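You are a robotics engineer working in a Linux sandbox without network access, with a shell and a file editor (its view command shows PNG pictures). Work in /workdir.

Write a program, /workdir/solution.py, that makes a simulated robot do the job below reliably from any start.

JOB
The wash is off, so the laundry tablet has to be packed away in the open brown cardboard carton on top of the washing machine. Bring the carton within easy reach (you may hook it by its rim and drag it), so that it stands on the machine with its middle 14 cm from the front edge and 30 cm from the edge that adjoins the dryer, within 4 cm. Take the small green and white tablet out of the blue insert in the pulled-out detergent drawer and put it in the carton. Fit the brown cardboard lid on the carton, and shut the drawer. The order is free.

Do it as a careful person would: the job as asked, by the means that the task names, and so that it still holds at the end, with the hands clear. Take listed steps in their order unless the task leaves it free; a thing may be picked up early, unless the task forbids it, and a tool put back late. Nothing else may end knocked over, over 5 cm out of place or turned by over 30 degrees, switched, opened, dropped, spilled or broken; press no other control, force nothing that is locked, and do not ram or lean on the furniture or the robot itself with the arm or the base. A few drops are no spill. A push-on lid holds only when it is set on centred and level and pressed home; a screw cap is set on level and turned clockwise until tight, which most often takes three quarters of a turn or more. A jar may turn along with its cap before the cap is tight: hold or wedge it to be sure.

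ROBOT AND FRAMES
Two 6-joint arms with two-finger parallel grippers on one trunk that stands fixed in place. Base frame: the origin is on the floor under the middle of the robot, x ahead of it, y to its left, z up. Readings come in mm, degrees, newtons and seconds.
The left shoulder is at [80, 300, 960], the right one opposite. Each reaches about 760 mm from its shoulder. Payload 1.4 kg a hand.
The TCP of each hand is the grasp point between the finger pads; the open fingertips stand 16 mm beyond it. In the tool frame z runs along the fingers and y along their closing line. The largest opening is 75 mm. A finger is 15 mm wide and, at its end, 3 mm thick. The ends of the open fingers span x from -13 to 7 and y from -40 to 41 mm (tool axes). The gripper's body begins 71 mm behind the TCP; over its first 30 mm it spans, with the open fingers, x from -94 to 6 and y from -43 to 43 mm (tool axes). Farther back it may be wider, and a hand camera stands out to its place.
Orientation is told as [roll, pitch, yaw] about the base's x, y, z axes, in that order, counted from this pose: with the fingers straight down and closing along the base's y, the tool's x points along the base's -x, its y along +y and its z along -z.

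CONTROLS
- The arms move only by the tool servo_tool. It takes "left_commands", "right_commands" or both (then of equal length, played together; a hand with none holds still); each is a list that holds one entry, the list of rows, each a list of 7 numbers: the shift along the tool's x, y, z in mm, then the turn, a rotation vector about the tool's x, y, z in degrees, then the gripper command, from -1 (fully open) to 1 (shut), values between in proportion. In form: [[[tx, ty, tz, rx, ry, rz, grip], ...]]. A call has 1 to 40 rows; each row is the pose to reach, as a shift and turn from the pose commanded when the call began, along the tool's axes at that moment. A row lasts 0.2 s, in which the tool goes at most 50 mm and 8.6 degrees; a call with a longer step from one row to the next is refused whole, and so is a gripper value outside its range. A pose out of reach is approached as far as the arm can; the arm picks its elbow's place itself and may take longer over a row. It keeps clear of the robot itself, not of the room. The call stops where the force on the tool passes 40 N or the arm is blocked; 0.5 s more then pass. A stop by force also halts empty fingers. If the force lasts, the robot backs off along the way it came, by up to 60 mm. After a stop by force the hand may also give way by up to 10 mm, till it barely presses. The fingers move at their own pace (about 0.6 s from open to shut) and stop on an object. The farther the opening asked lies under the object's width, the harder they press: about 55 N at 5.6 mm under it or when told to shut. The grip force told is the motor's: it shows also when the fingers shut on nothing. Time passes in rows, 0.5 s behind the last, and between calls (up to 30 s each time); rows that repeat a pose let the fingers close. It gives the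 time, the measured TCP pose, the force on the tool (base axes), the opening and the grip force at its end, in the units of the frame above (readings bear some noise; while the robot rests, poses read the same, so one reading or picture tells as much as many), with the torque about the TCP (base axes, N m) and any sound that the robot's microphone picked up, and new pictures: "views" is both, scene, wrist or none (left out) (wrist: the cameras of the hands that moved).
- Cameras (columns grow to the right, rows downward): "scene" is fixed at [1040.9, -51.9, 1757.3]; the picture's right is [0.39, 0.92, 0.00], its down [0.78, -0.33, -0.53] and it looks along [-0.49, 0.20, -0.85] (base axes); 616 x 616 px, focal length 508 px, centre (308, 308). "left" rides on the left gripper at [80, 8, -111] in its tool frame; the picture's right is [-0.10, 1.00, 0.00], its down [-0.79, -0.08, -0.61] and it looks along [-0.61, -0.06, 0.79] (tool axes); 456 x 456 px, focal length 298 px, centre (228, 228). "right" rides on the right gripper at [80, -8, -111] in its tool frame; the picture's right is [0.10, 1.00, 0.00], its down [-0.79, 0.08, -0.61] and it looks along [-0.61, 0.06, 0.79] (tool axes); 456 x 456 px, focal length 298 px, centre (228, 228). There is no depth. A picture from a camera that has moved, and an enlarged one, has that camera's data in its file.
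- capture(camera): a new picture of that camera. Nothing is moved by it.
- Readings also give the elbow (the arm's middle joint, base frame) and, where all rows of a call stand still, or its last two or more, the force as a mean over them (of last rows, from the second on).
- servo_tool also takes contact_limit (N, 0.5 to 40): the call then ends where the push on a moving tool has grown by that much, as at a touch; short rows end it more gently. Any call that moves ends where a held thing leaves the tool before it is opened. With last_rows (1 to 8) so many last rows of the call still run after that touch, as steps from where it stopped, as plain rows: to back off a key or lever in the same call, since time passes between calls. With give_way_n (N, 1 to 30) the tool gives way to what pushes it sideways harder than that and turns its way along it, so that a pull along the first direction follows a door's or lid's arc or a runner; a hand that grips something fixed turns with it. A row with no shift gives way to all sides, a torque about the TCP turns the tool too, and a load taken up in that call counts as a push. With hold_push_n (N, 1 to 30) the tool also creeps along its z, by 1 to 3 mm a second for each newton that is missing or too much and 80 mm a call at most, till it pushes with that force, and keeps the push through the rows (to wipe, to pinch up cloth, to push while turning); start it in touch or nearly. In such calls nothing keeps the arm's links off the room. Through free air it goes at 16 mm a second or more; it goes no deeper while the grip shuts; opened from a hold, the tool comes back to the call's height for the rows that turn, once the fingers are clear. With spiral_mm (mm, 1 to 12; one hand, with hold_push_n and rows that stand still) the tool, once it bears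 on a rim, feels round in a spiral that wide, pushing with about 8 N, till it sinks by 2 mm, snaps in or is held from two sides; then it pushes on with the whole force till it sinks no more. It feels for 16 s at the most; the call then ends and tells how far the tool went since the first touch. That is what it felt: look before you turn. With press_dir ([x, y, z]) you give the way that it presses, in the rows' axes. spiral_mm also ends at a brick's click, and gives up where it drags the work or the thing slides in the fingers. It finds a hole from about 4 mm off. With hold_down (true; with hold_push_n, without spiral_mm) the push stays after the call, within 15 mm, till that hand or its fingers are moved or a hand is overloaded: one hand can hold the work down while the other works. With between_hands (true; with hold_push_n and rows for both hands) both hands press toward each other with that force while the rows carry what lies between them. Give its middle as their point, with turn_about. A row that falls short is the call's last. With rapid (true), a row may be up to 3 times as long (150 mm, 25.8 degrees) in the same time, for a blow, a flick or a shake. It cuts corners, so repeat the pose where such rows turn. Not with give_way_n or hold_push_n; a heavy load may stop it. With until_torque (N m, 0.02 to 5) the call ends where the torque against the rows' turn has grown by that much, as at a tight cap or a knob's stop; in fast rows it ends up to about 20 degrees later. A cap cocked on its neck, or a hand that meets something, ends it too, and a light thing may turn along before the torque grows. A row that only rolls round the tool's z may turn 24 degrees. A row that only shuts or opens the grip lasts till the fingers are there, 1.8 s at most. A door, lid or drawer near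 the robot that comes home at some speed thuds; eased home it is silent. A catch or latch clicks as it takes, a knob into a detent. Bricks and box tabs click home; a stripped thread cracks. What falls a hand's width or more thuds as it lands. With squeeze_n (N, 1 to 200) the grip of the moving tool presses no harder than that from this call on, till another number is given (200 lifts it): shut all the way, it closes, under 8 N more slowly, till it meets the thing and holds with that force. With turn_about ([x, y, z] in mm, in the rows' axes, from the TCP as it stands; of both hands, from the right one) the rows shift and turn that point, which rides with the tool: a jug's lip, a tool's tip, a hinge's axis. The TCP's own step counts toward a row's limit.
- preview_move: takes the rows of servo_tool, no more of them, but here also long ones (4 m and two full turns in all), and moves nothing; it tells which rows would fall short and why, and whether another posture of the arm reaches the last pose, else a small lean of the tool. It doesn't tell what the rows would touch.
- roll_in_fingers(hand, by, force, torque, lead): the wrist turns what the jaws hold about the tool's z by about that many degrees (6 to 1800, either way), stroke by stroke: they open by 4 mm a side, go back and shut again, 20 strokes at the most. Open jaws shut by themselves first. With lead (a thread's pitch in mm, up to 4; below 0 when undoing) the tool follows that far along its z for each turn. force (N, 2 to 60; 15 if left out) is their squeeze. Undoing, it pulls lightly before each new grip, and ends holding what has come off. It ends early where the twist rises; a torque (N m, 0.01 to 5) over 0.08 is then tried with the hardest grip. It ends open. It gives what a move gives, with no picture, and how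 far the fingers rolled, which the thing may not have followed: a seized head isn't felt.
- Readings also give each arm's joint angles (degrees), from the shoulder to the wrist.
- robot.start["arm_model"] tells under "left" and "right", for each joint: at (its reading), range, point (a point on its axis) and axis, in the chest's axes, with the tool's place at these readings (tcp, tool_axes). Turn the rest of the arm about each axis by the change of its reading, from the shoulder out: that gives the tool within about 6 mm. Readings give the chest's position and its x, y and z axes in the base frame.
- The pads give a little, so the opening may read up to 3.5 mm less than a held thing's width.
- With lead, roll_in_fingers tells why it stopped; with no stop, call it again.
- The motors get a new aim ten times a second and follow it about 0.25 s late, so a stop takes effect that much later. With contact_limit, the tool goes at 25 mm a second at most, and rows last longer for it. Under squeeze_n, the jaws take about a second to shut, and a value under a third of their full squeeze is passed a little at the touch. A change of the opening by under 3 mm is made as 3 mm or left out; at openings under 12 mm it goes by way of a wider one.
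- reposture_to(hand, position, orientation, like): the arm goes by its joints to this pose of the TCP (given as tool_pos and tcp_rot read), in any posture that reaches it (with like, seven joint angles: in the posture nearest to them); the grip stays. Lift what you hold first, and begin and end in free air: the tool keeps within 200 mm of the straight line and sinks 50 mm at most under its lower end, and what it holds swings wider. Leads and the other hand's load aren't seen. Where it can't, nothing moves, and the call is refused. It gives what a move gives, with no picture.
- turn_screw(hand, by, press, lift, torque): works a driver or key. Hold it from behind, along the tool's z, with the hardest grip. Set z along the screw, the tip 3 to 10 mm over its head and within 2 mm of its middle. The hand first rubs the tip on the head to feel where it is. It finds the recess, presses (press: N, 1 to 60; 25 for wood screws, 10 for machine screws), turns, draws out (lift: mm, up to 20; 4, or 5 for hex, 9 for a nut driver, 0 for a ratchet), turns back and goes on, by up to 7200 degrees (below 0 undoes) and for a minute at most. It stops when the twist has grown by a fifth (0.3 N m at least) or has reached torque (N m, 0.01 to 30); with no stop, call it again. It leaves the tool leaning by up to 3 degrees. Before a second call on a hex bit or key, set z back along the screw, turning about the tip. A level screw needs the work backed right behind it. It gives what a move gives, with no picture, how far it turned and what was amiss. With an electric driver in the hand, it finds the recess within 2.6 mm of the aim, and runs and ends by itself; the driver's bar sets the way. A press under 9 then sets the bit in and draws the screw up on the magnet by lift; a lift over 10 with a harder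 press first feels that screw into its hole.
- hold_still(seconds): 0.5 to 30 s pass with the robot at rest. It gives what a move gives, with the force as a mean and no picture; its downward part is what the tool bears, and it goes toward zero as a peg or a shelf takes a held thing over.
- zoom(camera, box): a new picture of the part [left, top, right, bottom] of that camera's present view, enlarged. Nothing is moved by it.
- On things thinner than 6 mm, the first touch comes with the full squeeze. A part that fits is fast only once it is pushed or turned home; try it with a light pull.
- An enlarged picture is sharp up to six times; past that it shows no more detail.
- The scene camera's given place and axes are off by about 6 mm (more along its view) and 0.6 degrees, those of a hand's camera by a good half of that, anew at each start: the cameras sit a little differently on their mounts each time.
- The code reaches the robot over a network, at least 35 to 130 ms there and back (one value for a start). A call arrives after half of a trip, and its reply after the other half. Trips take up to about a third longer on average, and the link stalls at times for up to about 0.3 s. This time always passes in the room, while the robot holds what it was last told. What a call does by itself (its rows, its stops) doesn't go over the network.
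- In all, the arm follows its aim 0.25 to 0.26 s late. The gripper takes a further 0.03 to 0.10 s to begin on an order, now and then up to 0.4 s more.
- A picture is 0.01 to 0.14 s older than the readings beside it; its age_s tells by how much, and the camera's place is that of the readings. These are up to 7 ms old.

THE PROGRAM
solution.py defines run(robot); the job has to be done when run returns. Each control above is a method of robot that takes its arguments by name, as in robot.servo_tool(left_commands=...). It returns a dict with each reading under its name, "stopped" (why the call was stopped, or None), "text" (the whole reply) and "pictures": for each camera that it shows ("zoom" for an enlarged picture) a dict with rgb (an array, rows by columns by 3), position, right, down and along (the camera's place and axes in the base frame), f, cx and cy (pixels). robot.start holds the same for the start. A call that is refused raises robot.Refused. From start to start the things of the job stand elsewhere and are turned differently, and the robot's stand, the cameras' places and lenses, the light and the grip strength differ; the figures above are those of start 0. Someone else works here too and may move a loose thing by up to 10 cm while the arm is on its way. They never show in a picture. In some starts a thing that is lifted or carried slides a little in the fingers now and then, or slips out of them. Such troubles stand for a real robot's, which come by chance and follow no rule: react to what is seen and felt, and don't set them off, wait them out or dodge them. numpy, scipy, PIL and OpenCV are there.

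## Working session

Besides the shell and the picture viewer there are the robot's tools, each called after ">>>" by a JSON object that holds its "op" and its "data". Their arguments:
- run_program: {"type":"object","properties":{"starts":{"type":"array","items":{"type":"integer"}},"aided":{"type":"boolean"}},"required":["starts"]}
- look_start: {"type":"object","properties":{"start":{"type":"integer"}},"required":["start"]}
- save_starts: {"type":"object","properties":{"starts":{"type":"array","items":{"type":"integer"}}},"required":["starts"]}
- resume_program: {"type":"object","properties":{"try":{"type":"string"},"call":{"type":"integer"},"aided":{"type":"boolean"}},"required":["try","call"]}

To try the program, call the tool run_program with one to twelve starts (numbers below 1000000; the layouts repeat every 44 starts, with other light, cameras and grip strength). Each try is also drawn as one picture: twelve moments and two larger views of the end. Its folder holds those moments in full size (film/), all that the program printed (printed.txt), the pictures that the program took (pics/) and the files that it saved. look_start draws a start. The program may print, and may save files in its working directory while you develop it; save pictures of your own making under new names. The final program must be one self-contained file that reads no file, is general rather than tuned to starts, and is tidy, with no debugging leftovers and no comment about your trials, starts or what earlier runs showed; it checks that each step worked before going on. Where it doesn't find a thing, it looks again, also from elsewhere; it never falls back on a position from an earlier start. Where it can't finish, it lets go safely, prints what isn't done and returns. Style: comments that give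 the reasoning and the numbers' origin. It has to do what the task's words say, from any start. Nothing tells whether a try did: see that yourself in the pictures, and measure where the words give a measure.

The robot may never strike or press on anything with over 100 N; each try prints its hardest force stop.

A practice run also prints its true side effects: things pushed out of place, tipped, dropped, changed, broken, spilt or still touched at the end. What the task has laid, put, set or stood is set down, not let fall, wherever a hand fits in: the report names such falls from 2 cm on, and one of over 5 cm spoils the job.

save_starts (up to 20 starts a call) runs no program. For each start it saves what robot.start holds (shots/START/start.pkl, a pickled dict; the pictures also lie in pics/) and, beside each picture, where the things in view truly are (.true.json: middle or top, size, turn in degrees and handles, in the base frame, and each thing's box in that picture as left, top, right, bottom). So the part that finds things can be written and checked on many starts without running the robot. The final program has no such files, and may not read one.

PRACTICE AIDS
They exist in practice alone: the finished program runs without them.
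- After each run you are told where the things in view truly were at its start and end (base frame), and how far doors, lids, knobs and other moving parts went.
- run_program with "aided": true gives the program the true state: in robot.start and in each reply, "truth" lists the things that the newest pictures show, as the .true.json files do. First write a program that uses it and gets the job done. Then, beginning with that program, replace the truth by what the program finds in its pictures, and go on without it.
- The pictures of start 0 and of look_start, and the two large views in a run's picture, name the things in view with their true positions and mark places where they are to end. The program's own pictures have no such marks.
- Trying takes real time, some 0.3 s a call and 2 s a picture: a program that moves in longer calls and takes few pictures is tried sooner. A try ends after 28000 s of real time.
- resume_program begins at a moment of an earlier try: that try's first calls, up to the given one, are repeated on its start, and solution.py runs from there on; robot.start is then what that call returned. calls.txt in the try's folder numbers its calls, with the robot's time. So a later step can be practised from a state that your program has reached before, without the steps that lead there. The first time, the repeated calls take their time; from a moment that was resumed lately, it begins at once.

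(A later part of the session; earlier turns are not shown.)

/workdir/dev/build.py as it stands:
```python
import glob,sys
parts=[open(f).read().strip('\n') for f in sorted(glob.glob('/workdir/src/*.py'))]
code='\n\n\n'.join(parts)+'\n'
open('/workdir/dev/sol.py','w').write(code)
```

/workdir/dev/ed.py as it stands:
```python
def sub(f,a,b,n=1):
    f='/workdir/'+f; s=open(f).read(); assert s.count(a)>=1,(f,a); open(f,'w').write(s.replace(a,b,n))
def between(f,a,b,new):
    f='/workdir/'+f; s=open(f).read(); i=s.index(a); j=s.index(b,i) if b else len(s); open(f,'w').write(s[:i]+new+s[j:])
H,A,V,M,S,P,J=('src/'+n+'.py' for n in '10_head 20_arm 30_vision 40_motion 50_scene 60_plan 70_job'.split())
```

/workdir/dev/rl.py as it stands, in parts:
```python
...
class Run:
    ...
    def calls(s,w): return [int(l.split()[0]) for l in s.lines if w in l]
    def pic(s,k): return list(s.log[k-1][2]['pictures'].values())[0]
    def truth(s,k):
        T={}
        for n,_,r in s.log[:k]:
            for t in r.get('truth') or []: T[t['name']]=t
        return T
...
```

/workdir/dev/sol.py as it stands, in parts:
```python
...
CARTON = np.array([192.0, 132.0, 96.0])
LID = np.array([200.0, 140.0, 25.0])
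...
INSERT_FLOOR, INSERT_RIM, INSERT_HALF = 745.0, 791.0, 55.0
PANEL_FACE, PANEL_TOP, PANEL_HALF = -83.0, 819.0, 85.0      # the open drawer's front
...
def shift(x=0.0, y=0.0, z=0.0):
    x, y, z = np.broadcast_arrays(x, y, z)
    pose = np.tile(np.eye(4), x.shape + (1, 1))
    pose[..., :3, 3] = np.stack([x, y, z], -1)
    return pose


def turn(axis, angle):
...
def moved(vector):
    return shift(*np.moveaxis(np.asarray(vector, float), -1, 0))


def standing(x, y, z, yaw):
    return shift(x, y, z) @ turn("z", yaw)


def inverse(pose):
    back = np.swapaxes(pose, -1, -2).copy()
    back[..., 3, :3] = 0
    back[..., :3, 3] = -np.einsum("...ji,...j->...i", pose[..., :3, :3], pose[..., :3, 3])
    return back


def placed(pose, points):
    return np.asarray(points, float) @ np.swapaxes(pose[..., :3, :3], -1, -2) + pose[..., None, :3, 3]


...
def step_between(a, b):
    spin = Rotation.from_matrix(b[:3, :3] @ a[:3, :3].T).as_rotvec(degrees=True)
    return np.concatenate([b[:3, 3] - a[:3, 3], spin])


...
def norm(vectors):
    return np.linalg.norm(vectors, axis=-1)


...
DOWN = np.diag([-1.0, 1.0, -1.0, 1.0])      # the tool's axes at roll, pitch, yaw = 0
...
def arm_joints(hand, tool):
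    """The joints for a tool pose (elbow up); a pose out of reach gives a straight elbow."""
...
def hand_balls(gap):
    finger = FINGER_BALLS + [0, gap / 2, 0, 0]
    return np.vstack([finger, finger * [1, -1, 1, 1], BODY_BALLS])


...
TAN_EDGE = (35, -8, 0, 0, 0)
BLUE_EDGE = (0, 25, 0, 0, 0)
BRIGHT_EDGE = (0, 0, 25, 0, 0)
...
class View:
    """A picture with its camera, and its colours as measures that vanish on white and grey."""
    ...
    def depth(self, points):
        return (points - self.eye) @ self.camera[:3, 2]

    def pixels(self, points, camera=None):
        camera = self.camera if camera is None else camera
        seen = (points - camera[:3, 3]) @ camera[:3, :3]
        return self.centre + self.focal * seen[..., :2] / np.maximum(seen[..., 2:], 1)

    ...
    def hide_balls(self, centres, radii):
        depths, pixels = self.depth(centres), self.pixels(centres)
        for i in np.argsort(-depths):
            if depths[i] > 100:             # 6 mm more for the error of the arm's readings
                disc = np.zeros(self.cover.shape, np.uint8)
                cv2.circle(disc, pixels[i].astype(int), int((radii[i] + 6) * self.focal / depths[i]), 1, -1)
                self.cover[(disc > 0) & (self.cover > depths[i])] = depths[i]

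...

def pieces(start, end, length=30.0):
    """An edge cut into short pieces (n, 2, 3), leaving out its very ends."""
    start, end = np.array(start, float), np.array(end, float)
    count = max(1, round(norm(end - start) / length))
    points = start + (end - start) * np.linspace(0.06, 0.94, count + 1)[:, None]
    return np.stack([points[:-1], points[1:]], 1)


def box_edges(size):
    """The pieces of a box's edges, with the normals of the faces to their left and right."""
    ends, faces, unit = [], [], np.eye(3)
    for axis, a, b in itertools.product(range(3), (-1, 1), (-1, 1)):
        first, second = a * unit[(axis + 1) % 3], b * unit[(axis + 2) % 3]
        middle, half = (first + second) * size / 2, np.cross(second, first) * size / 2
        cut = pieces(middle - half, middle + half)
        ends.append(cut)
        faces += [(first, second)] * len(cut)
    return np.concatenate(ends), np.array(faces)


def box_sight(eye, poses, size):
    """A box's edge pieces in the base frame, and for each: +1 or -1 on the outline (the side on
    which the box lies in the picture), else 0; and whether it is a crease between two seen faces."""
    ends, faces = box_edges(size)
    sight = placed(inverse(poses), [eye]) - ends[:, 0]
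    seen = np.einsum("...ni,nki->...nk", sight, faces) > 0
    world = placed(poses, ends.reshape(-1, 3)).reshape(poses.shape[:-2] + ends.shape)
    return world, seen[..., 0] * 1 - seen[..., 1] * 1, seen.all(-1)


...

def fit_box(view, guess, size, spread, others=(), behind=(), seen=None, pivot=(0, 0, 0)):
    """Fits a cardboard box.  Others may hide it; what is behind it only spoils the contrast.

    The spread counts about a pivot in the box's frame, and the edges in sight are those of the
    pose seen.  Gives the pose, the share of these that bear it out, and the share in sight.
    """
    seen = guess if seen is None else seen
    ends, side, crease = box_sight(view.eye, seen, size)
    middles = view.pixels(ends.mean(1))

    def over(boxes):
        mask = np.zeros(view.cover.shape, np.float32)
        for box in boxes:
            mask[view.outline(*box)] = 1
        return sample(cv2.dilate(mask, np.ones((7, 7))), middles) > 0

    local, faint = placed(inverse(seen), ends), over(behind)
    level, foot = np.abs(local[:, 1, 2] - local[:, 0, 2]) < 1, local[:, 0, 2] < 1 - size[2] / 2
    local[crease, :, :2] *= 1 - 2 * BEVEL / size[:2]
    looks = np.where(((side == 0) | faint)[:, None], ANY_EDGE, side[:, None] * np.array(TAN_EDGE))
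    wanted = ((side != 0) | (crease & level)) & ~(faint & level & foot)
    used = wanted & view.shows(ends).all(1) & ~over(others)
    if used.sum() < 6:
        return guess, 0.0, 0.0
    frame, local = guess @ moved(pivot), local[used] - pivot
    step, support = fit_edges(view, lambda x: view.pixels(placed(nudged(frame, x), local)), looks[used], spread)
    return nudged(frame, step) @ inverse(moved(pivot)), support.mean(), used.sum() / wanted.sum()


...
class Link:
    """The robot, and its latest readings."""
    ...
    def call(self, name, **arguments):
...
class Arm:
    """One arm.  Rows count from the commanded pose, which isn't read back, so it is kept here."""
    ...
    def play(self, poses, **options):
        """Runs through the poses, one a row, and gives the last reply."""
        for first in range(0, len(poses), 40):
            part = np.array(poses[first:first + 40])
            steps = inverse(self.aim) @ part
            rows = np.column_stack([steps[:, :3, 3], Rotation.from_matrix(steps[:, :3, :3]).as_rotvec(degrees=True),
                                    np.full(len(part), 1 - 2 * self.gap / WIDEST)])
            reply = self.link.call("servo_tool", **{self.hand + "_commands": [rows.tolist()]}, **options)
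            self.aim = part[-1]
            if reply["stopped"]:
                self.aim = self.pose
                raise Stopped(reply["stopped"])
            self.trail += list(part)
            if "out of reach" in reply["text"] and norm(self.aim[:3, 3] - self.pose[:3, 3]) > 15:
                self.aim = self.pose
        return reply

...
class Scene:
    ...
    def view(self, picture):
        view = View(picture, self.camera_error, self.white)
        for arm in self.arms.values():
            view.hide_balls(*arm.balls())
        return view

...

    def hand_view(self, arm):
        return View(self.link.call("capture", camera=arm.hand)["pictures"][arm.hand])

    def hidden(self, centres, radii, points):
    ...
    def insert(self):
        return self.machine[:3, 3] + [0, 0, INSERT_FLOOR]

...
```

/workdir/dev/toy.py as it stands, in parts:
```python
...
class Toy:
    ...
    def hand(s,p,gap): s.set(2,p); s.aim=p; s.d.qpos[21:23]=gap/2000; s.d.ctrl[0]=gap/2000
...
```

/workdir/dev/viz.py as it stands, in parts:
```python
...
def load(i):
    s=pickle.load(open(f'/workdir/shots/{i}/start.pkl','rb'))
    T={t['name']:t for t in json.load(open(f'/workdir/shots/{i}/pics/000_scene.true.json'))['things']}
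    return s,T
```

View /tmp/p.png

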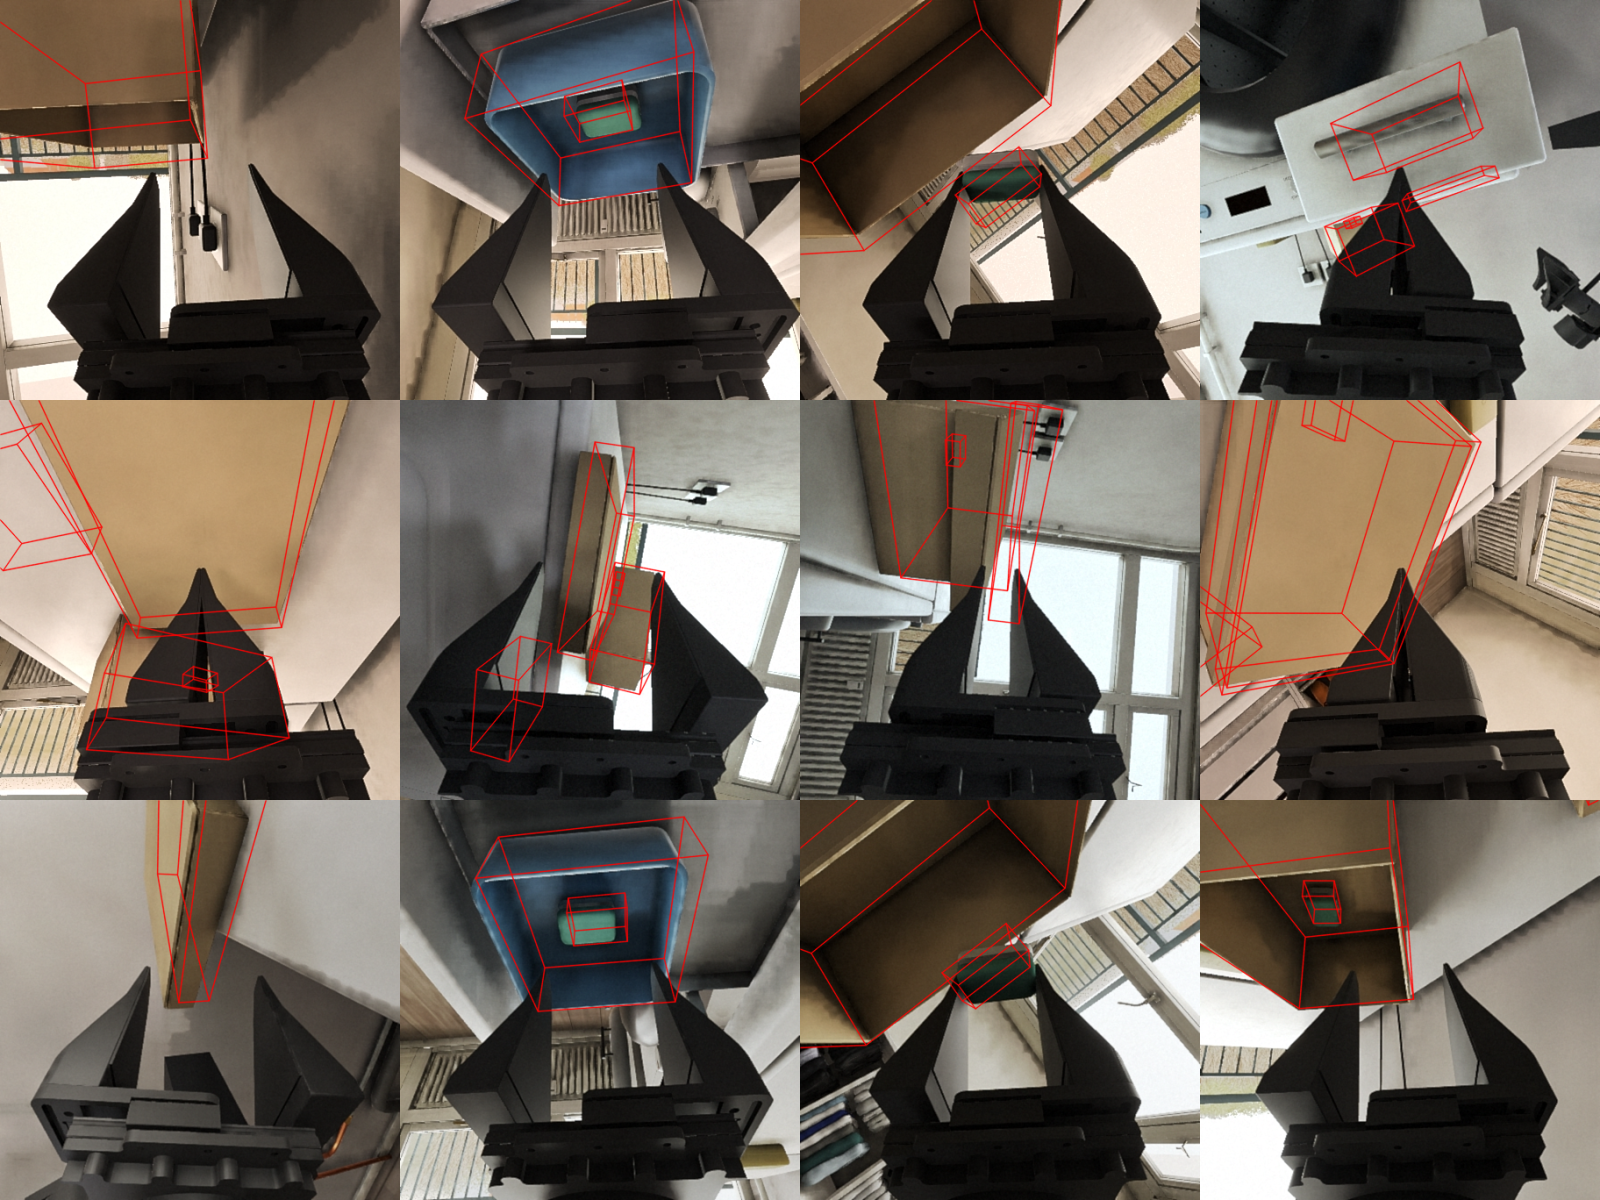

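```bash
cd /workdir/dev; cat > /tmp/g.py <<'EOF'
import sys; sys.path.insert(0,'/workdir/dev')
from rl import *
r=Run('023_start13')
print(r.log[36][2]['text']); print(r.log[36][2].keys())
st=viz.load(13)[0]
print([j['range'] for j in st['arm_model']['left']['joints']] if 'joints' in st['arm_model']['left'] else st['arm_model']['left'])
def pose(rep,h='left'):
    roll,pitch,yaw=rep[h+'_tcp_rot']; return moved(rep[h+'_tool_pos'])@turn('z',yaw)@turn('y',pitch)@turn('x',roll)@DOWN
for k in (35,37,38,39,40,41,42,43,44,54,55,56,57,66,67,68,70,71,72,73,74):
    rep=r.log[k-1][2]; print(k,rep['left_joint angles'],arm_joints('left',pose(rep)).round(1))
EOF
OMP_NUM_THREADS=1 python3 /tmp/g.py; cd ..; grep -h -o "out of reach.*" runs/*/trace.txt | sed 's/[0-9.]\+/N/g' | cut -c1-140 | sort | uniq -c | sort -rn | head; grep -c "out of reach" runs/02[23]*/trace.txt
```

```text
time_s: 45.3
left_tool_pos: [509.4, -121.2, 808.7]
left_tcp_rot: [-0.5, -38.7, -0.1]
left_wrist_force: [-2.9, 4.0, 0.3]
left_wrist_torque: [-0.01, -0.07, 0.04]
left_finger_gap: 54.5
left_grip_force: 0.0
left_joint angles: [47.9, 79.1, 0.0, 20.0, 52.3, 117.2, 40.5]
left_elbow: [246.8, 92.9, 1009.8]
left hand out of reach, approached as far as the arm can: row 7 (row 7: the arm is stretched; short by 8.0 mm and 0.0 degrees)
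right_tool_pos: [273.7, -299.5, 1089.1]
right_tcp_rot: [0.3, -35.7, 0.1]
right_wrist_force: [1.3, -0.3, 2.9]
right_wrist_torque: [0.01, -0.05, 0.03]
right_finger_gap: 75.0
right_grip_force: 0.1
right_joint angles: [-0.1, -30.0, 0.0, 105.0, 69.3, 89.6, -0.2]
right_elbow: [-52.0, -300.0, 1188.9]
left joints allow a turn about the tool's z of: [0.0, 0.0]
chest position: [-0.0, 0.1, 959.9]
chest axes: [[1.0, 0.0, 0.0], [0.0, 1.0, 0.0], [0.0, 0.0, 1.0]]
dict_keys(['stopped', 'text', 'time_s', 'left_tool_pos', 'left_tcp_rot', 'left_wrist_force', 'left_wrist_torque', 'left_finger_gap', 'left_grip_force', 'left_joint angles', 'left_elbow', 'left hand out of reach, approached as far as the arm can', 'right_tool_pos', 'right_tcp_rot', 'right_wrist_force', 'right_wrist_torque', 'right_finger_gap', 'right_grip_force', 'right_joint angles', 'right_elbow', "left joints allow a turn about the tool's z of", 'chest position', 'chest axes', 'truth', 'pictures'])
{'at': [0.18, 26.65, 0.0, 93.19, 59.93, 89.55, -0.29], 'range': [[-148.0, 173.0], [-88.0, 118.0], [0.0, 0.0], [2.0, 175.0], [-88.0, 88.0], [2.0, 178.0], [-118.0, 118.0]], 'point': [[60.0, 300.0, -40.9], [80.0, 299.9, 0.0], [80.0, 299.9, 0.0], [198.4, 299.5, 236.0], [440.8, 298.8, 166.1], [480.6, 298.7, 92.3], [441.2, 298.5, 56.8]], 'axis': [[0.0, 0.0, -1.0], [0.0032, 1.0, 0.0], [0.0, 0.0, 0.0], [0.0032, 1.0, 0.0], [0.0032, 1.0, 0.0], [1.0, -0.0032, 0.0041], [-0.0041, 0.0078, 1.0]], 'slides': [False, False, False, False, False, False, False], 'tcp': [397.8, 297.8, -74.4], 'tool_axes': [[-1.0, 0.0082, -0.0041], [0.0082, 0.9999, -0.0078], [0.0041, -0.0078, -1.0]]}
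35 [49.0, 63.9, 0.0, 47.5, 41.3, 117.4, 41.5] [-48.9  64.   47.2  41.5  27.4 -41.4]
37 [47.9, 79.1, 0.0, 20.0, 52.3, 117.2, 40.5] [-47.8  79.6  18.8  52.9  27.2 -40.5]
38 [47.5, 80.1, 0.0, 20.9, 50.3, 117.0, 39.8] [-47.5  80.7  19.8  50.8  26.9 -39.7]
39 [47.4, 80.6, 0.0, 20.6, 50.3, 116.7, 39.8] [-47.3  81.3  19.2  51.   26.8 -39.8]
40 [47.3, 80.7, 0.0, 21.1, 49.9, 116.7, 39.8] [-47.3  81.7  19.1  50.9  26.6 -39.7]
41 [47.1, 81.5, 0.0, 20.9, 49.5, 116.6, 39.7] [-47.   82.4  19.1  50.5  26.6 -39.7]
42 [47.0, 81.5, 0.0, 20.9, 48.7, 116.6, 39.6] [-46.9  82.3  19.3  49.5  26.5 -39.6]
43 [46.9, 82.8, 0.0, 20.3, 48.5, 116.5, 39.6] [-46.9  84.2  17.4  50.   26.5 -39.6]
44 [46.9, 82.9, 0.0, 20.3, 48.3, 116.5, 39.5] [-46.8  83.2  19.7  48.5  26.5 -39.4]
54 [47.7, 81.7, 0.0, 18.9, 51.0, 117.3, 40.4] [-47.7  82.4  17.4  51.7  27.3 -40.3]
55 [47.2, 81.6, 0.0, 22.4, 48.6, 116.6, 39.8] [-47.2  81.6  22.4  48.5  26.6 -39.7]
56 [47.2, 81.7, 0.0, 22.4, 48.6, 116.7, 39.8] [-47.2  81.9  21.9  48.8  26.7 -39.8]
57 [47.2, 83.5, 0.0, 14.8, 52.7, 116.5, 39.5] [-47.2  84.   13.8  53.1  26.5 -39.4]
66 [2.1, 66.2, 0.0, 16.9, 48.5, 101.6, 77.2] [ -2.   66.1  17.1  48.3  11.5 -77.1]
67 [2.1, 66.1, 0.0, 16.9, 48.4, 101.6, 77.2] [ -2.   66.6  16.   48.9  11.5 -77.2]
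68 [2.2, 66.1, 0.0, 16.8, 48.3, 101.7, 77.5] [ -2.1  66.8  15.4  49.   11.7 -77.4]
70 [2.0, 66.3, 0.0, 19.7, 45.4, 101.2, 78.4] [ -2.   66.4  19.5  45.5  11.2 -78.4]
71 [1.8, 69.5, 0.0, 18.8, 47.3, 100.6, 78.8] [ -1.8  69.6  18.8  47.3  10.6 -78.8]
72 [1.8, 70.5, 0.0, 20.6, 47.7, 100.6, 78.8] [ -1.8  70.6  20.4  47.8  10.5 -78.7]
73 [1.8, 71.0, 0.0, 19.5, 48.5, 100.2, 78.8] [ -1.7  70.6  20.3  48.1  10.2 -78.8]
74 [1.8, 71.7, 0.0, 19.2, 48.8, 100.1, 78.8] [ -1.8  71.8  19.   48.9  10.1 -78.8]
     35 out of reach, approached as far as the arm can: row N (row N: the arm is stretched; short by N mm and N degrees)']
      5 out of reach, approached as far as the arm can: row N (row N: the arm can't take that pose from this posture; short by N mm and N degrees)",
      3 out of reach, approached as far as the arm can: row N (row N: the arm is stretched; short by N mm and N degrees)'] carton ([N, N, N], -N, N)
      2 out of reach, approached as far as the arm can: row N (row N: the arm would meet the other arm; short by N mm and N degrees)']
      2 out of reach, approached as far as the arm can: row N (row N: the arm is stretched; short by N mm and N degrees)'] tablet ([N, N, N], -N, N)
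      2 out of reach, approached as far as the arm can: row N (row N: the arm can't take that pose from this posture; short by N mm and N degrees)"]
      1 out of reach, approached as far as the arm can: row N (row N: the arm is stretched; short by N mm and N degrees)'] tablet ([N, -N, N], -N, N
runs/022_start13/trace.txt:6
runs/022_start14/trace.txt:0
runs/022_start18/trace.txt:1
runs/022_start21/trace.txt:0
runs/022_start3/trace.txt:0
runs/022_start38/trace.txt:1
runs/022_start5/trace.txt:0
runs/022_start9/trace.txt:5
runs/023_start13/trace.txt:21
runs/023_start38/trace.txt:0
runs/023_start6/trace.txt:0
runs/023_start7/trace.txt:0
```

```bash
cd /workdir/dev; cat plansim.py
```

```text
"ideal execution of the plans on the true layout"
import sys,time
from fake import *
def setup(i):
    r=Fake(i); j=Job(r); sc=j.scene; T=r.T
    t=T['laundry tablet']; sc.machine=standing(*t['centre'][:2],0,t['yaw']+90)
    P=lambda n:standing(*T[n]['centre'],T[n]['yaw'])
    sc.carton=levelled(P('keepsake box'),CARTON); sc.lid=levelled(P('keepsake box lid'),LID); sc.tablet=P('laundry tablet')
    sc.soap=(P('laundry soap bar'),SOAP) if 'laundry soap bar' in T else None
    sc.overview=View(r.start['pictures']['scene'])
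    j.link.readings=dict(r.start)
    return j
def put(j,arm,pose):
    e=Rotation.from_matrix((pose@inverse(DOWN))[:3,:3]).as_euler('xyz',degrees=True)
    j.link.readings[arm.hand+'_tool_pos']=pose[:3,3]; j.link.readings[arm.hand+'_tcp_rot']=e; arm.aim=pose
def desc(plan,k):
    p=plan.poses[k]; q=arm_joints(plan.arm.hand,p)
    return f"{plan.arm.hand[0]} c{plan.cost:.0f} dip{np.degrees(np.arcsin(-p[2,2])):.0f} q{q[3:].round().astype(int).tolist()}"
def where(sc,p): return f"({sc.local(p[:3,3])[0]:.0f},{sc.local(p[:3,3])[1]:.0f},{wrapped(yaw_of(p)-yaw_of(sc.machine),180):.0f})"
def nud(j,arm,g):
    c=j.scene.carton; L=j.planner.lay_lid(arm,g,c); o=(inverse(c)@L[-1])[:2,3]; r=[]
    i=np.argmax(abs(o)); w0=np.sign(o[i])*np.eye(3)[i]; w1=np.cross([0,0,1],w0)
    for w in (w0,w1,-w1,-w0):
        p=j.planner.nudge(c,c@askew(SKIRT*w,12*w),w,20); r.append(f"{p.cost:.0f}")
    return f"fit{arm.rate((L@j.planner.lid_grasps[0][g])[None],j.scene.blocks(arm,carton=False,lid=False),25,6)[0]:.0f} N"+'/'.join(r)
def sim(i,noise=1):
    rng=np.random.default_rng(i); j=setup(i); sc=j.scene; out=[]; t0=time.time()
    for n in ('drag_carton','slide_lid','pack_tablet','shut_drawer','put_lid_on'): setattr(j,n,n)
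    for a in j.arms.values(): put(j,a,j.planner.rest(a)[0])
    out.append(f"carton{where(sc,sc.carton)} lid{where(sc,sc.lid)} M{sc.machine[:2,3].round()}")
    def rough(p): return nudged(p,noise*rng.normal(size=6)*[3,3,0,0,0,2.5])
    for k in range(14):
        try: name,*a=j.next_step()
        except Setback as s: out.append('FAIL '+str(s)); break
        if name=='drag_carton': sc.carton=rough(a[1][-1]); out.append(f"drag {len(a[1])} {where(sc,a[1][-1])} {desc(a[0],1)}")
        if name=='slide_lid': sc.lid=rough(a[1][-1]); out.append(f"slide {len(a[1])} {where(sc,a[1][-1])} {desc(a[0],1)}")
        if name=='pack_tablet' and len(a)>3:
            t=a[3][-1]@inverse(a[0].poses[-1])@sc.tablet; sc.tablet=rough(levelled(t,TABLET)); out.append(f"RELAY {where(sc,t)} {desc(a[0],-1)}"); continue
        if name=='pack_tablet': sc.packed=True; out.append(f"pick w{a[1]:.0f}+{a[2]} {desc(a[0],-1)} put {desc(j.planner.put_tablet(a[0].arm,sc.carton,a[1]+16),-1)}")
        if name=='shut_drawer':
            sc.drawer_out=0; out.append("drawer "+(desc(a[0],-1)+f" v{(sc.machine[:3,1]@a[0].poses[-1][:3,2]):.2f}" if a[0].arm else 'FAIL'))
        if name=='put_lid_on': out.append(f"LID {desc(a[0],1)} off {sc.off_goal(sc.carton):.0f} G{j.planner.lid_grasps[0][a[1]][:2,3].round()} {nud(j,a[0].arm,a[1])}"); break
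    else: out.append('FAIL loop')
    print(i,f"{time.time()-t0:.0f}s",' | '.join(out),flush=True)
if __name__=='__main__':
    for i in eval(sys.argv[1]): sim(i)
```

```bash
cd /workdir/dev; cp /tmp/src_022/*.py ../src/; cat > e1.py <<'EOF'
from ed import *
sub(V,"if depths[i] > 100: ","if depths[i] > 50:  ")
sub(V,'''def box_edges(size):
''','''def box_edges(size, length):
''')
sub(V,"cut = pieces(middle - half, middle + half)","cut = pieces(middle - half, middle + half, length)")
sub(V,'''    ends, faces = box_edges(size)
''','''    ends, faces = box_edges(size, np.clip(norm(poses[..., :3, 3] - eye).mean() / 15, 12, 30))
''')
sub(V,'''def pieces(start, end, length=30.0):''','''def pieces(start, end, length=30.0):''')
sub(V,'''def fit_box(view, guess, size, spread, others=(), behind=(), seen=None, pivot=(0, 0, 0)):
    """Fits a cardboard box.  Others may hide it; what is behind it only spoils the contrast.
''','''def fit_box(view, guess, size, spread, others=(), behind=(), seen=None, pivot=(0, 0, 0), look=TAN_EDGE):
    """Fits a box.  Others may hide it; what is behind it only spoils the contrast.
''')
sub(V,"ANY_EDGE, side[:, None] * np.array(TAN_EDGE))\n    wanted","ANY_EDGE, np.outer(side, look))\n    wanted")
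sub(S,'''        return View(self.link.call("capture", camera=arm.hand)["pictures"][arm.hand])
''','''        view = View(self.link.call("capture", camera=arm.hand)["pictures"][arm.hand])
        balls = hand_balls(arm.opening)
        view.hide_balls(placed(arm.pose, balls[:, :3]), balls[:, 3] - 3)
        return view
''')
EOF
python3 e1.py; python3 build.py
cat > t13.py <<'EOF'
from rl import *
import sol
def overlay(im,view,pose,size,col):
    ends,side,crease=box_sight(view.eye,pose,size)
    for e,s,c in zip(ends,side,crease):
        if (s or c) and (view.depth(e)>20).all():
            p=view.pixels(e); cv2.line(im,tuple(np.round(p[0]*16).astype(int).tolist()),tuple(np.round(p[1]*16).astype(int).tolist()),col,1,cv2.LINE_AA,4)
INSERT=np.array([110,110,46.]); PANEL=np.array([170,13,79.])
def hfit(view,tool,box,size,look=TAN_EDGE,others=(),behind=()):
    pivot=placed(inverse(box)@tool,[[0,0,-80]])[0]
    seen=box
    for _ in range(2): seen,sup,share=fit_box(view,box,size,(9,9,9,3,3,3),others,behind,seen,pivot,look)
    return seen,sup,share
ims=[]
for name in sys.argv[1:]:
    r=Run(name); T0=viz.load(int(name.split('start')[1]))[1]; t=T0['laundry tablet']; mach=standing(*t['centre'][:2],0,t['yaw']+90)
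    for k in r.calls('hand_view'):
        line=r.lines[k-1]
        if 'seek' in line: continue
        sc=None; T={**T0,**r.truth(k)}
        rd=next(x for n,_,x in r.log[:k][::-1] if n=='servo_tool'); hand=r.log[k-1][1]['camera']
        class R: start=rd
        arm=Arm(Link(R),hand); view=View(r.pic(k)); b=hand_balls(arm.opening); view.hide_balls(placed(arm.pose,b[:,:3]),b[:,3]-3)
        P=lambda n:standing(*T[n]['centre'],T[n]['yaw'])
        carton,lid=P('keepsake box'),P('keepsake box lid'); covered=lid[2,3]>900
        if 'drag' in line or ('pack' in line and arm.gap<45 and arm.pose[2,3]>900): box,size,kw=carton,CARTON,dict(behind=[(lid,LID)])
        elif 'pack' in line: box,size,kw=mach@shift(z=INSERT_RIM-23),INSERT,dict(look=BLUE_EDGE)
        elif 'drawer' in line: box,size,kw=mach@shift(0,PANEL_FACE+6.5,779.5),PANEL,dict(look=BRIGHT_EDGE)
        elif 'nudge' in line: box,size,kw=carton,CARTON,dict(others=[(lid,LID)])
        else: box,size,kw=lid,LID,dict(behind=[(carton,CARTON)])
        seen,sup,share=hfit(view,arm.pose,box,size,**kw)
        tip=placed(arm.pose,[[0,0,50]]); e=seen@inverse(box)
        print(len(ims),name[4:],k,line.split()[1].split('.')[0],hand[0],f"{sup:.2f} {share:.2f}",(placed(e,tip)-tip)[0].round(1),step_between(box,seen)[3:].round(1))
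        im=r.pic(k)['rgb'].copy(); overlay(im,view,box,size,(255,0,0)); overlay(im,view,seen,size,(0,255,0)); cv2.putText(im,str(len(ims)),(5,440),0,1,(255,255,0),2); ims.append(im[:340])
for j in range(0,len(ims),20):
    part=[cv2.resize(i,(380,283),interpolation=cv2.INTER_AREA) for i in ims[j:j+20]]; part+= [part[0]*0]*(-len(part)%5)
    cv2.imwrite(f'/tmp/p{j//20}.png',np.vstack([np.hstack(part[k:k+5]) for k in range(0,len(part),5)])[...,::-1])
EOF
OMP_NUM_THREADS=1 python3 t13.py 023_start38 023_start6 023_start7 023_start13
```

```text
0 start38 13 drag_carton l 0.69 0.56 [-19.7  -3.1  10.5] [ 1.   1.3 -4.1]
1 start38 32 pack_tablet l 0.82 0.83 [-0.8  6.2  2.2] [ 2.4  1.  -2.6]
2 start38 44 pack_tablet l 0.98 0.35 [ 3.3  4.2 -8.2] [ 1.9  2.3 -1.7]
3 start38 54 shut_drawer r 0.91 0.88 [-3.1 -1.7 -1. ] [-1.3  5.6 -0.2]
4 start38 77 slide_lid l 1.00 0.46 [-1.9  2.  -0.9] [ 1.2  3.  -2.6]
5 start38 94 drag_carton l 1.00 0.42 [-0.6  2.5 -6. ] [ 2.1  1.9 -2.2]
6 start38 112 put_lid_on r 0.97 1.00 [11.5 -2.6 -9.7] [-2.1  1.6 -0.6]
7 start38 127 put_lid_on r 0.97 1.00 [ 11.5  -2.3 -10.2] [-2.2  1.7 -1.3]
8 start38 142 put_lid_on r 1.00 0.58 [ 19.3   5.5 -15.7] [-0.6  1.4  0.8]
9 start38 154 slide_lid l 1.00 0.45 [-3.   2.1 -1.1] [ 1.1  2.8 -2.6]
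10 start38 176 put_lid_on r 0.97 1.00 [ 11.6  -2.8 -10.7] [-2.2  1.7 -0.6]
11 start38 190 put_lid_on r 0.97 0.98 [ 15.2  -3.6 -12.6] [-2.2  1.5 -1.1]
12 start38 212 nudge_lid r 0.35 0.33 [5.7 4.8 1.1] [-0.6 -1.2 -1.3]
13 start38 226 press_lid l 0.97 0.54 [ 1.7  1.1 -5. ] [ 2.1  1.6 -2.6]
14 start6 13 drag_carton l 0.92 0.58 [ 3.3 -1.4 -8.9] [-0.   2.5  0.7]
15 start6 35 pack_tablet l 0.82 0.89 [3.9 6.6 1.4] [2.1 2.1 1.6]
16 start6 43 pack_tablet l 0.97 0.30 [ 0.7  0.3 -5.8] [-0.5  1.4  0.5]
17 start6 53 shut_drawer r 1.00 0.90 [ 2.4 -7.8 -3.6] [-2.3  1.5 -0.8]
18 start6 82 slide_lid l 0.97 0.71 [-1.8 -0.  -6.8] [-0.9  2.   1.5]
19 start6 91 slide_lid l 1.00 0.57 [-0.3  1.1 -1.9] [1.1 2.5 0.7]
20 start6 112 drag_carton l 0.89 0.43 [-0.7  0.3 -4.6] [-0.6  3.1  1.3]
21 start6 132 put_lid_on r 0.91 0.48 [-0.   9.9  3.3] [ 1.3  1.6 -1.9]
22 start6 152 nudge_lid r 0.87 0.18 [ 0.6 -0.3  1. ] [ 0.6  0.2 -0.3]
23 start6 166 press_lid l 1.00 0.62 [-0.4  1.6 -7. ] [-0.4  2.4  0.4]
24 start7 13 drag_carton l 0.92 0.65 [6.  3.1 5.8] [ 1.5 -1.  -0.9]
25 start7 36 pack_tablet l 0.78 0.87 [ 1.4 -8.  -1. ] [-0.6  0.2 -1.5]
26 start7 64 pack_tablet l 0.80 0.85 [  1.1 -12.2  -0.4] [-0.1  0.2 -1.4]
27 start7 75 pack_tablet l 0.88 0.28 [ 3.5 -2.   4. ] [ 0.9 -1.8 -0.8]
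28 start7 89 shut_drawer r 0.70 0.88 [-2.7  5.2  5. ] [1.1 1.  2.8]
29 start7 111 slide_lid l 0.99 0.66 [ 3.5  4.3 -3.4] [ 0.9 -1.2 -1.5]
30 start7 129 drag_carton l 0.98 0.64 [ 6.6  5.  -0.9] [ 0.2 -0.7 -1.7]
31 start7 151 put_lid_on r 0.83 0.60 [-8.7  9.6  8.1] [ 3.3  2.5 -0.4]
32 start7 171 nudge_lid r 0.91 0.33 [-2.3  5.2  5.8] [3.  1.1 0.1]
33 start7 185 press_lid l 1.00 0.49 [ 6.4 -3.1  2.2] [ 0.3 -0.7 -2. ]
34 start13 13 drag_carton l 0.83 0.60 [-20.5  -7.8  11.4] [-0.5 -0.5 -0.1]
35 start13 36 pack_tablet l 0.73 0.85 [  3.  -11.4   7.9] [ 0.9 -1.6  2.6]
36 start13 53 pack_tablet l 0.75 0.85 [  2.4 -11.5   8. ] [ 0.9 -1.7  2.6]
37 start13 69 pack_tablet l 0.85 0.53 [ 8.7  3.8 10.3] [ 0.8 -1.8  0.8]
```

View /tmp/p0.png

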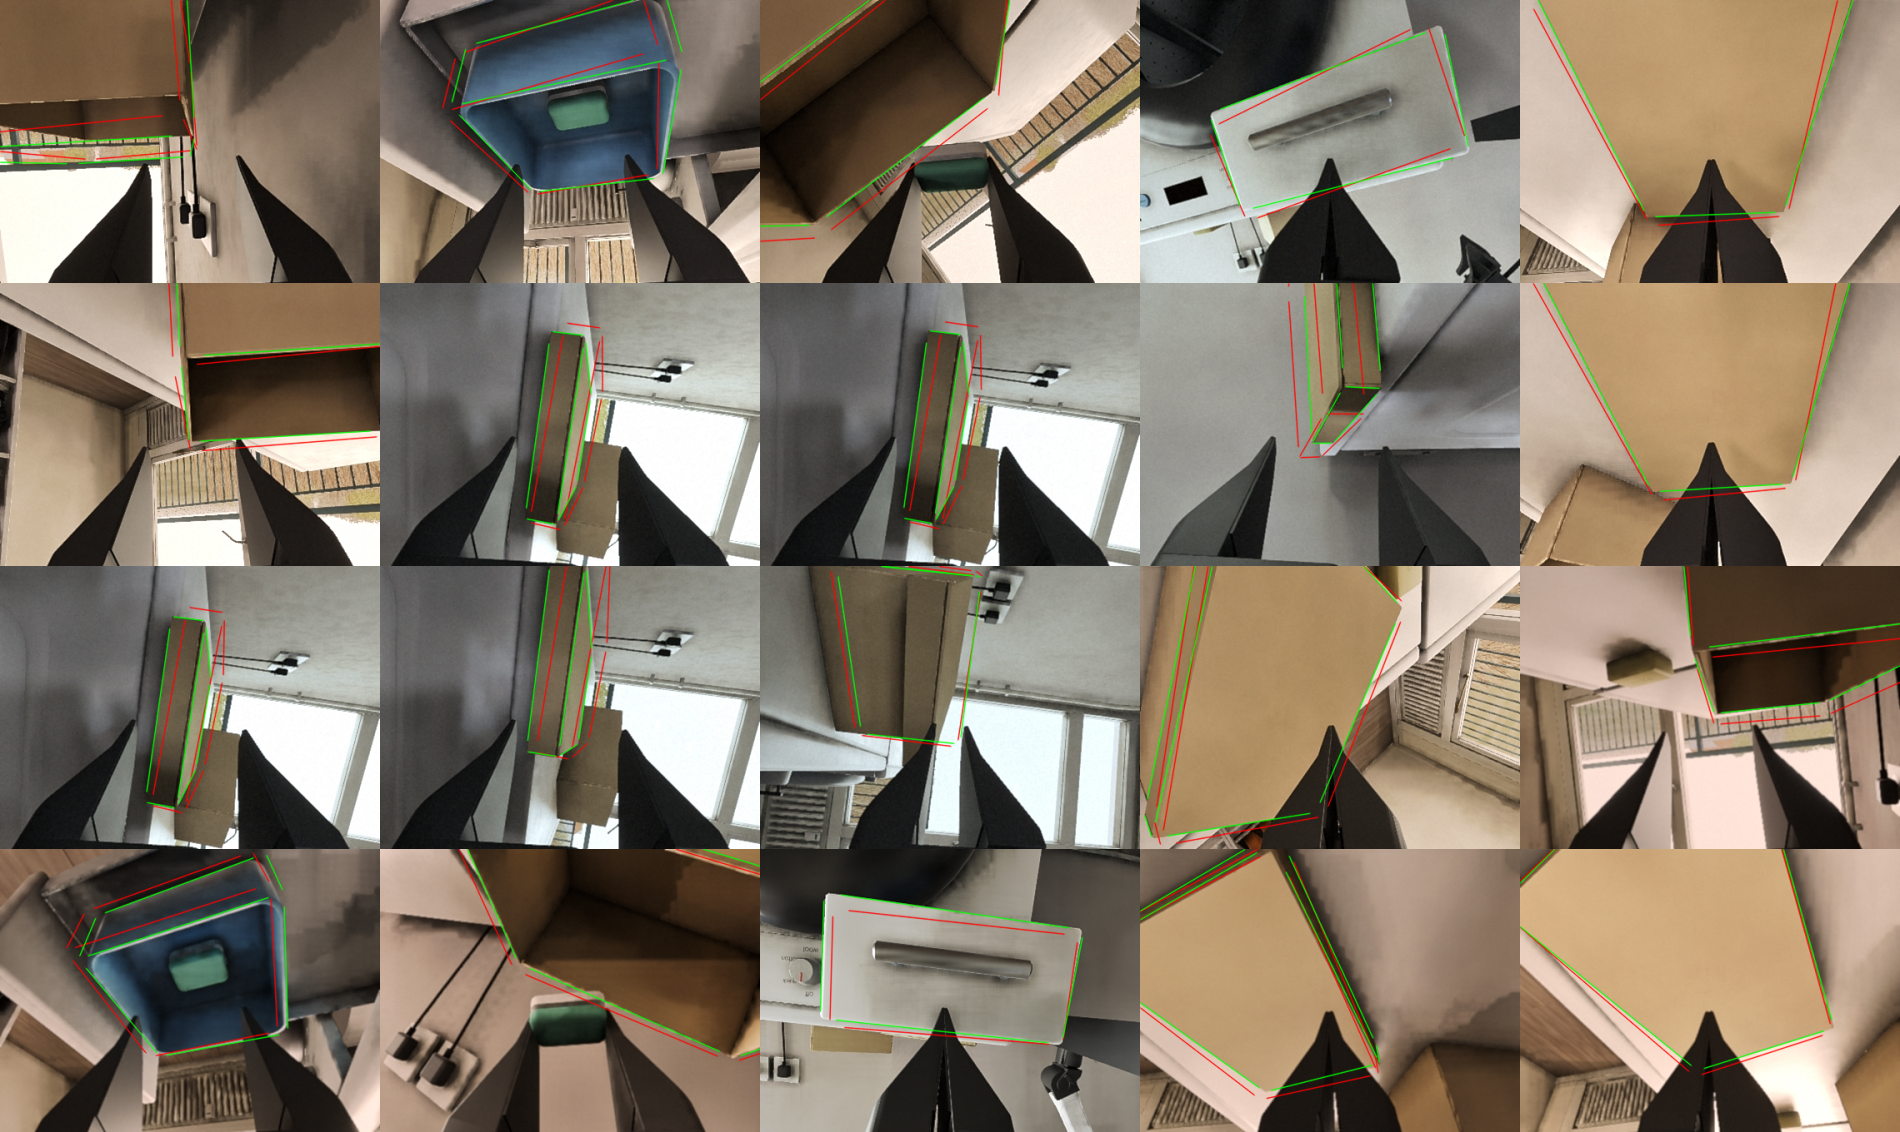

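View /tmp/p1.png

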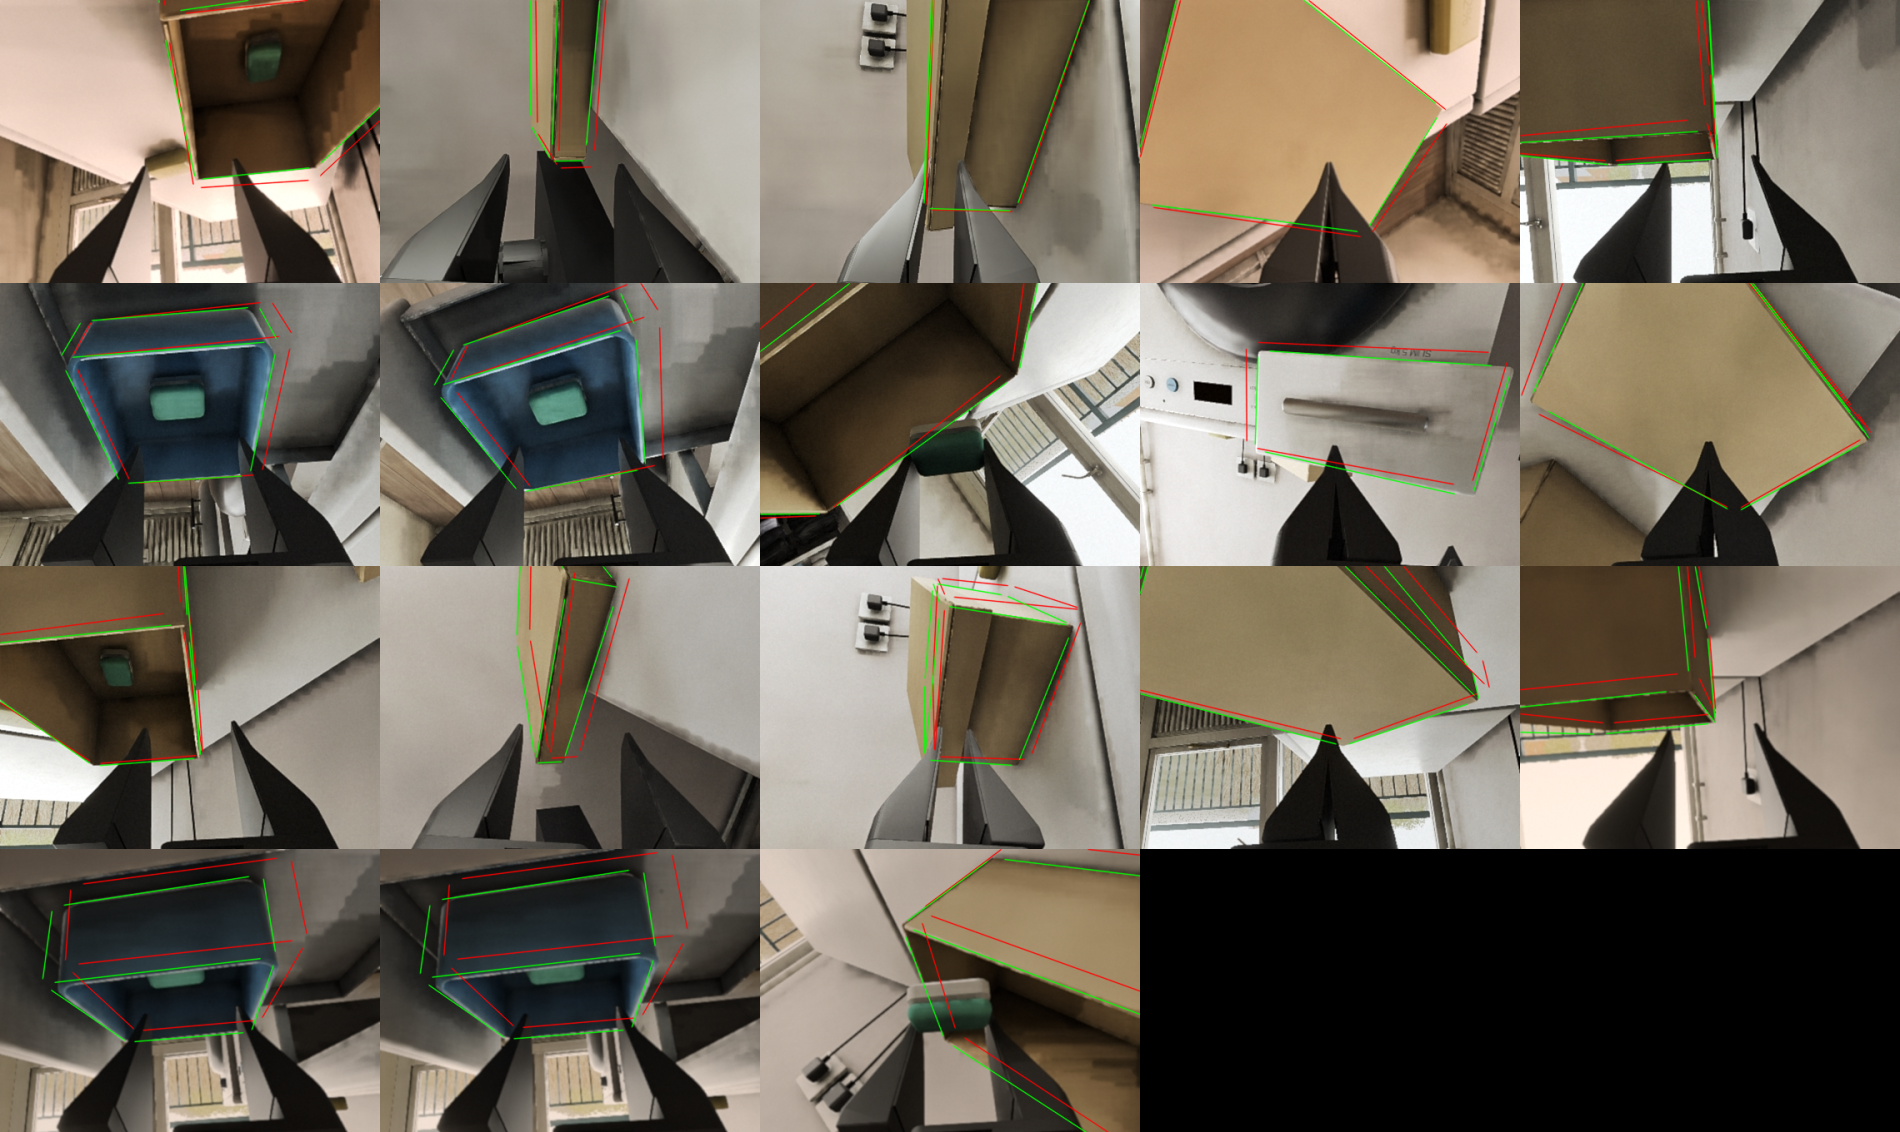

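```bash
cd /workdir/dev; python3 - <<'EOF'
s=open('t13.py').read()
a=s.index('def hfit'); b=s.index('ims=[]')
s=s[:a]+'''def hfit(view,tool,box,size,look=TAN_EDGE,others=(),behind=()):
    pivot=placed(inverse(box)@tool,[[0,0,-80]])[0]; fits=[]
    for step in 11*np.array([[0,0,0],[1,0,0],[-1,0,0],[0,1,0],[0,-1,0]])@view.camera[:3,:3].T:
        start=moved(step)@box
        seen=fit_box(view,start,size,(8,8,8,2.5,2.5,2.5),others,behind,None,pivot,look)[0]
        seen,sup,share=fit_box(view,start,size,(8,8,8,2.5,2.5,2.5),others,behind,seen,pivot,look)
        off=step_between(box@moved(pivot),seen@moved(pivot))
        fits.append((sup-norm(off[:3])/250-norm(off[3:])/100,seen,sup,share))
    return max(fits,key=lambda f:f[0])[1:]
'''+s[b:]
s=s.replace("elif 'nudge' in line: box,size,kw=carton,CARTON,dict(others=[(lid,LID)])","elif 'nudge' in line: continue")
open('t13.py','w').write(s)
EOF
time OMP_NUM_THREADS=1 python3 t13.py 023_start38 023_start6 023_start7 023_start13
```

```text
0 start38 13 drag_carton l 0.85 0.53 [-2.3  1.4 -9.3] [ 1.9  1.9 -1.8]
1 start38 32 pack_tablet l 0.82 0.83 [-0.8  6.2  2.2] [ 2.5  0.9 -2.5]
2 start38 44 pack_tablet l 0.98 0.35 [ 3.1  4.2 -8.2] [ 1.9  2.3 -1.6]
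3 start38 54 shut_drawer r 0.92 0.88 [-3.5 -1.4 -0.9] [-1.3  5.6 -0.8]
4 start38 77 slide_lid l 1.00 0.46 [-1.9  2.  -0.9] [ 1.2  3.  -2.6]
5 start38 94 drag_carton l 1.00 0.42 [-0.2  2.2 -6.3] [ 2.   1.8 -2.2]
6 start38 112 put_lid_on r 0.97 1.00 [11.4 -2.6 -9.7] [-2.1  1.6 -0.6]
7 start38 127 put_lid_on r 0.97 1.00 [ 11.5  -2.3 -10.2] [-2.2  1.7 -1.3]
8 start38 142 put_lid_on r 0.99 0.58 [ 14.8  -4.  -11.4] [-2.   1.4 -0.2]
9 start38 154 slide_lid l 1.00 0.45 [-3.1  2.1 -1. ] [ 1.1  2.8 -2.6]
10 start38 176 put_lid_on r 0.97 1.00 [ 11.5  -2.8 -10.7] [-2.2  1.7 -0.6]
11 start38 190 put_lid_on r 0.99 0.98 [ 14.4  -3.9 -12.3] [-2.2  1.6 -0.8]
12 start38 226 press_lid l 1.00 0.52 [ 1.7  1.1 -5. ] [ 2.1  1.6 -2.5]
13 start6 13 drag_carton l 0.92 0.57 [ 1.5 -0.6 -8.2] [-0.3  2.6  0.7]
14 start6 35 pack_tablet l 0.82 0.89 [3.5 6.6 1.1] [1.8 0.9 1.5]
15 start6 43 pack_tablet l 0.99 0.29 [ 1.2 -0.3 -6. ] [0.  1.4 1. ]
16 start6 53 shut_drawer r 1.00 0.90 [ 2.4 -7.8 -3.6] [-2.2  1.4 -0.9]
17 start6 82 slide_lid l 0.97 0.71 [-1.8 -0.  -6.8] [-0.9  2.   1.5]
18 start6 91 slide_lid l 1.00 0.57 [-0.3  1.1 -1.9] [1.1 2.4 0.7]
19 start6 112 drag_carton l 0.89 0.43 [-0.6  0.3 -4.7] [-0.5  3.1  1.3]
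20 start6 132 put_lid_on r 0.94 0.48 [4.6 2.4 5.7] [ 0.4  0.9 -1.5]
21 start6 166 press_lid l 1.00 0.62 [-0.5  1.6 -7. ] [-0.3  2.4  0.4]
22 start7 13 drag_carton l 0.94 0.63 [7.  3.2 5.5] [ 1.4 -1.  -1. ]
23 start7 36 pack_tablet l 0.78 0.87 [ 1.4 -8.  -1. ] [-0.7  0.2 -1.5]
24 start7 64 pack_tablet l 0.80 0.85 [  1.1 -12.2  -0.4] [-0.2  0.2 -1.4]
25 start7 75 pack_tablet l 0.88 0.28 [ 3.5 -2.   4. ] [ 0.9 -1.8 -0.8]
26 start7 89 shut_drawer r 0.70 0.88 [-2.7  5.2  5. ] [1.1 1.  2.7]
27 start7 111 slide_lid l 0.99 0.66 [ 3.5  4.3 -3.4] [ 0.9 -1.1 -1.5]
28 start7 129 drag_carton l 0.98 0.64 [ 5.6  4.3 -0.9] [ 0.3 -0.8 -1.7]
29 start7 151 put_lid_on r 0.97 0.55 [-9.2  8.9  8.7] [2.7 1.7 0.2]
30 start7 185 press_lid l 1.00 0.49 [ 6.3 -3.2  2.2] [ 0.3 -0.7 -2. ]
31 start13 13 drag_carton l 0.88 0.59 [-19.6  -6.2  10.1] [-1.3 -0.6 -0.1]
32 start13 36 pack_tablet l 0.78 0.85 [  2.6 -10.2   8.1] [-0.6 -1.6  0.4]
33 start13 53 pack_tablet l 0.79 0.87 [  2.1 -10.3   8.1] [-0.7 -1.6  0.3]
34 start13 69 pack_tablet l 0.85 0.52 [ 8.6  3.8 10.3] [ 0.8 -1.8  0.7]
real	0m10.131s
user	0m8.455s
sys	0m0.671s
```

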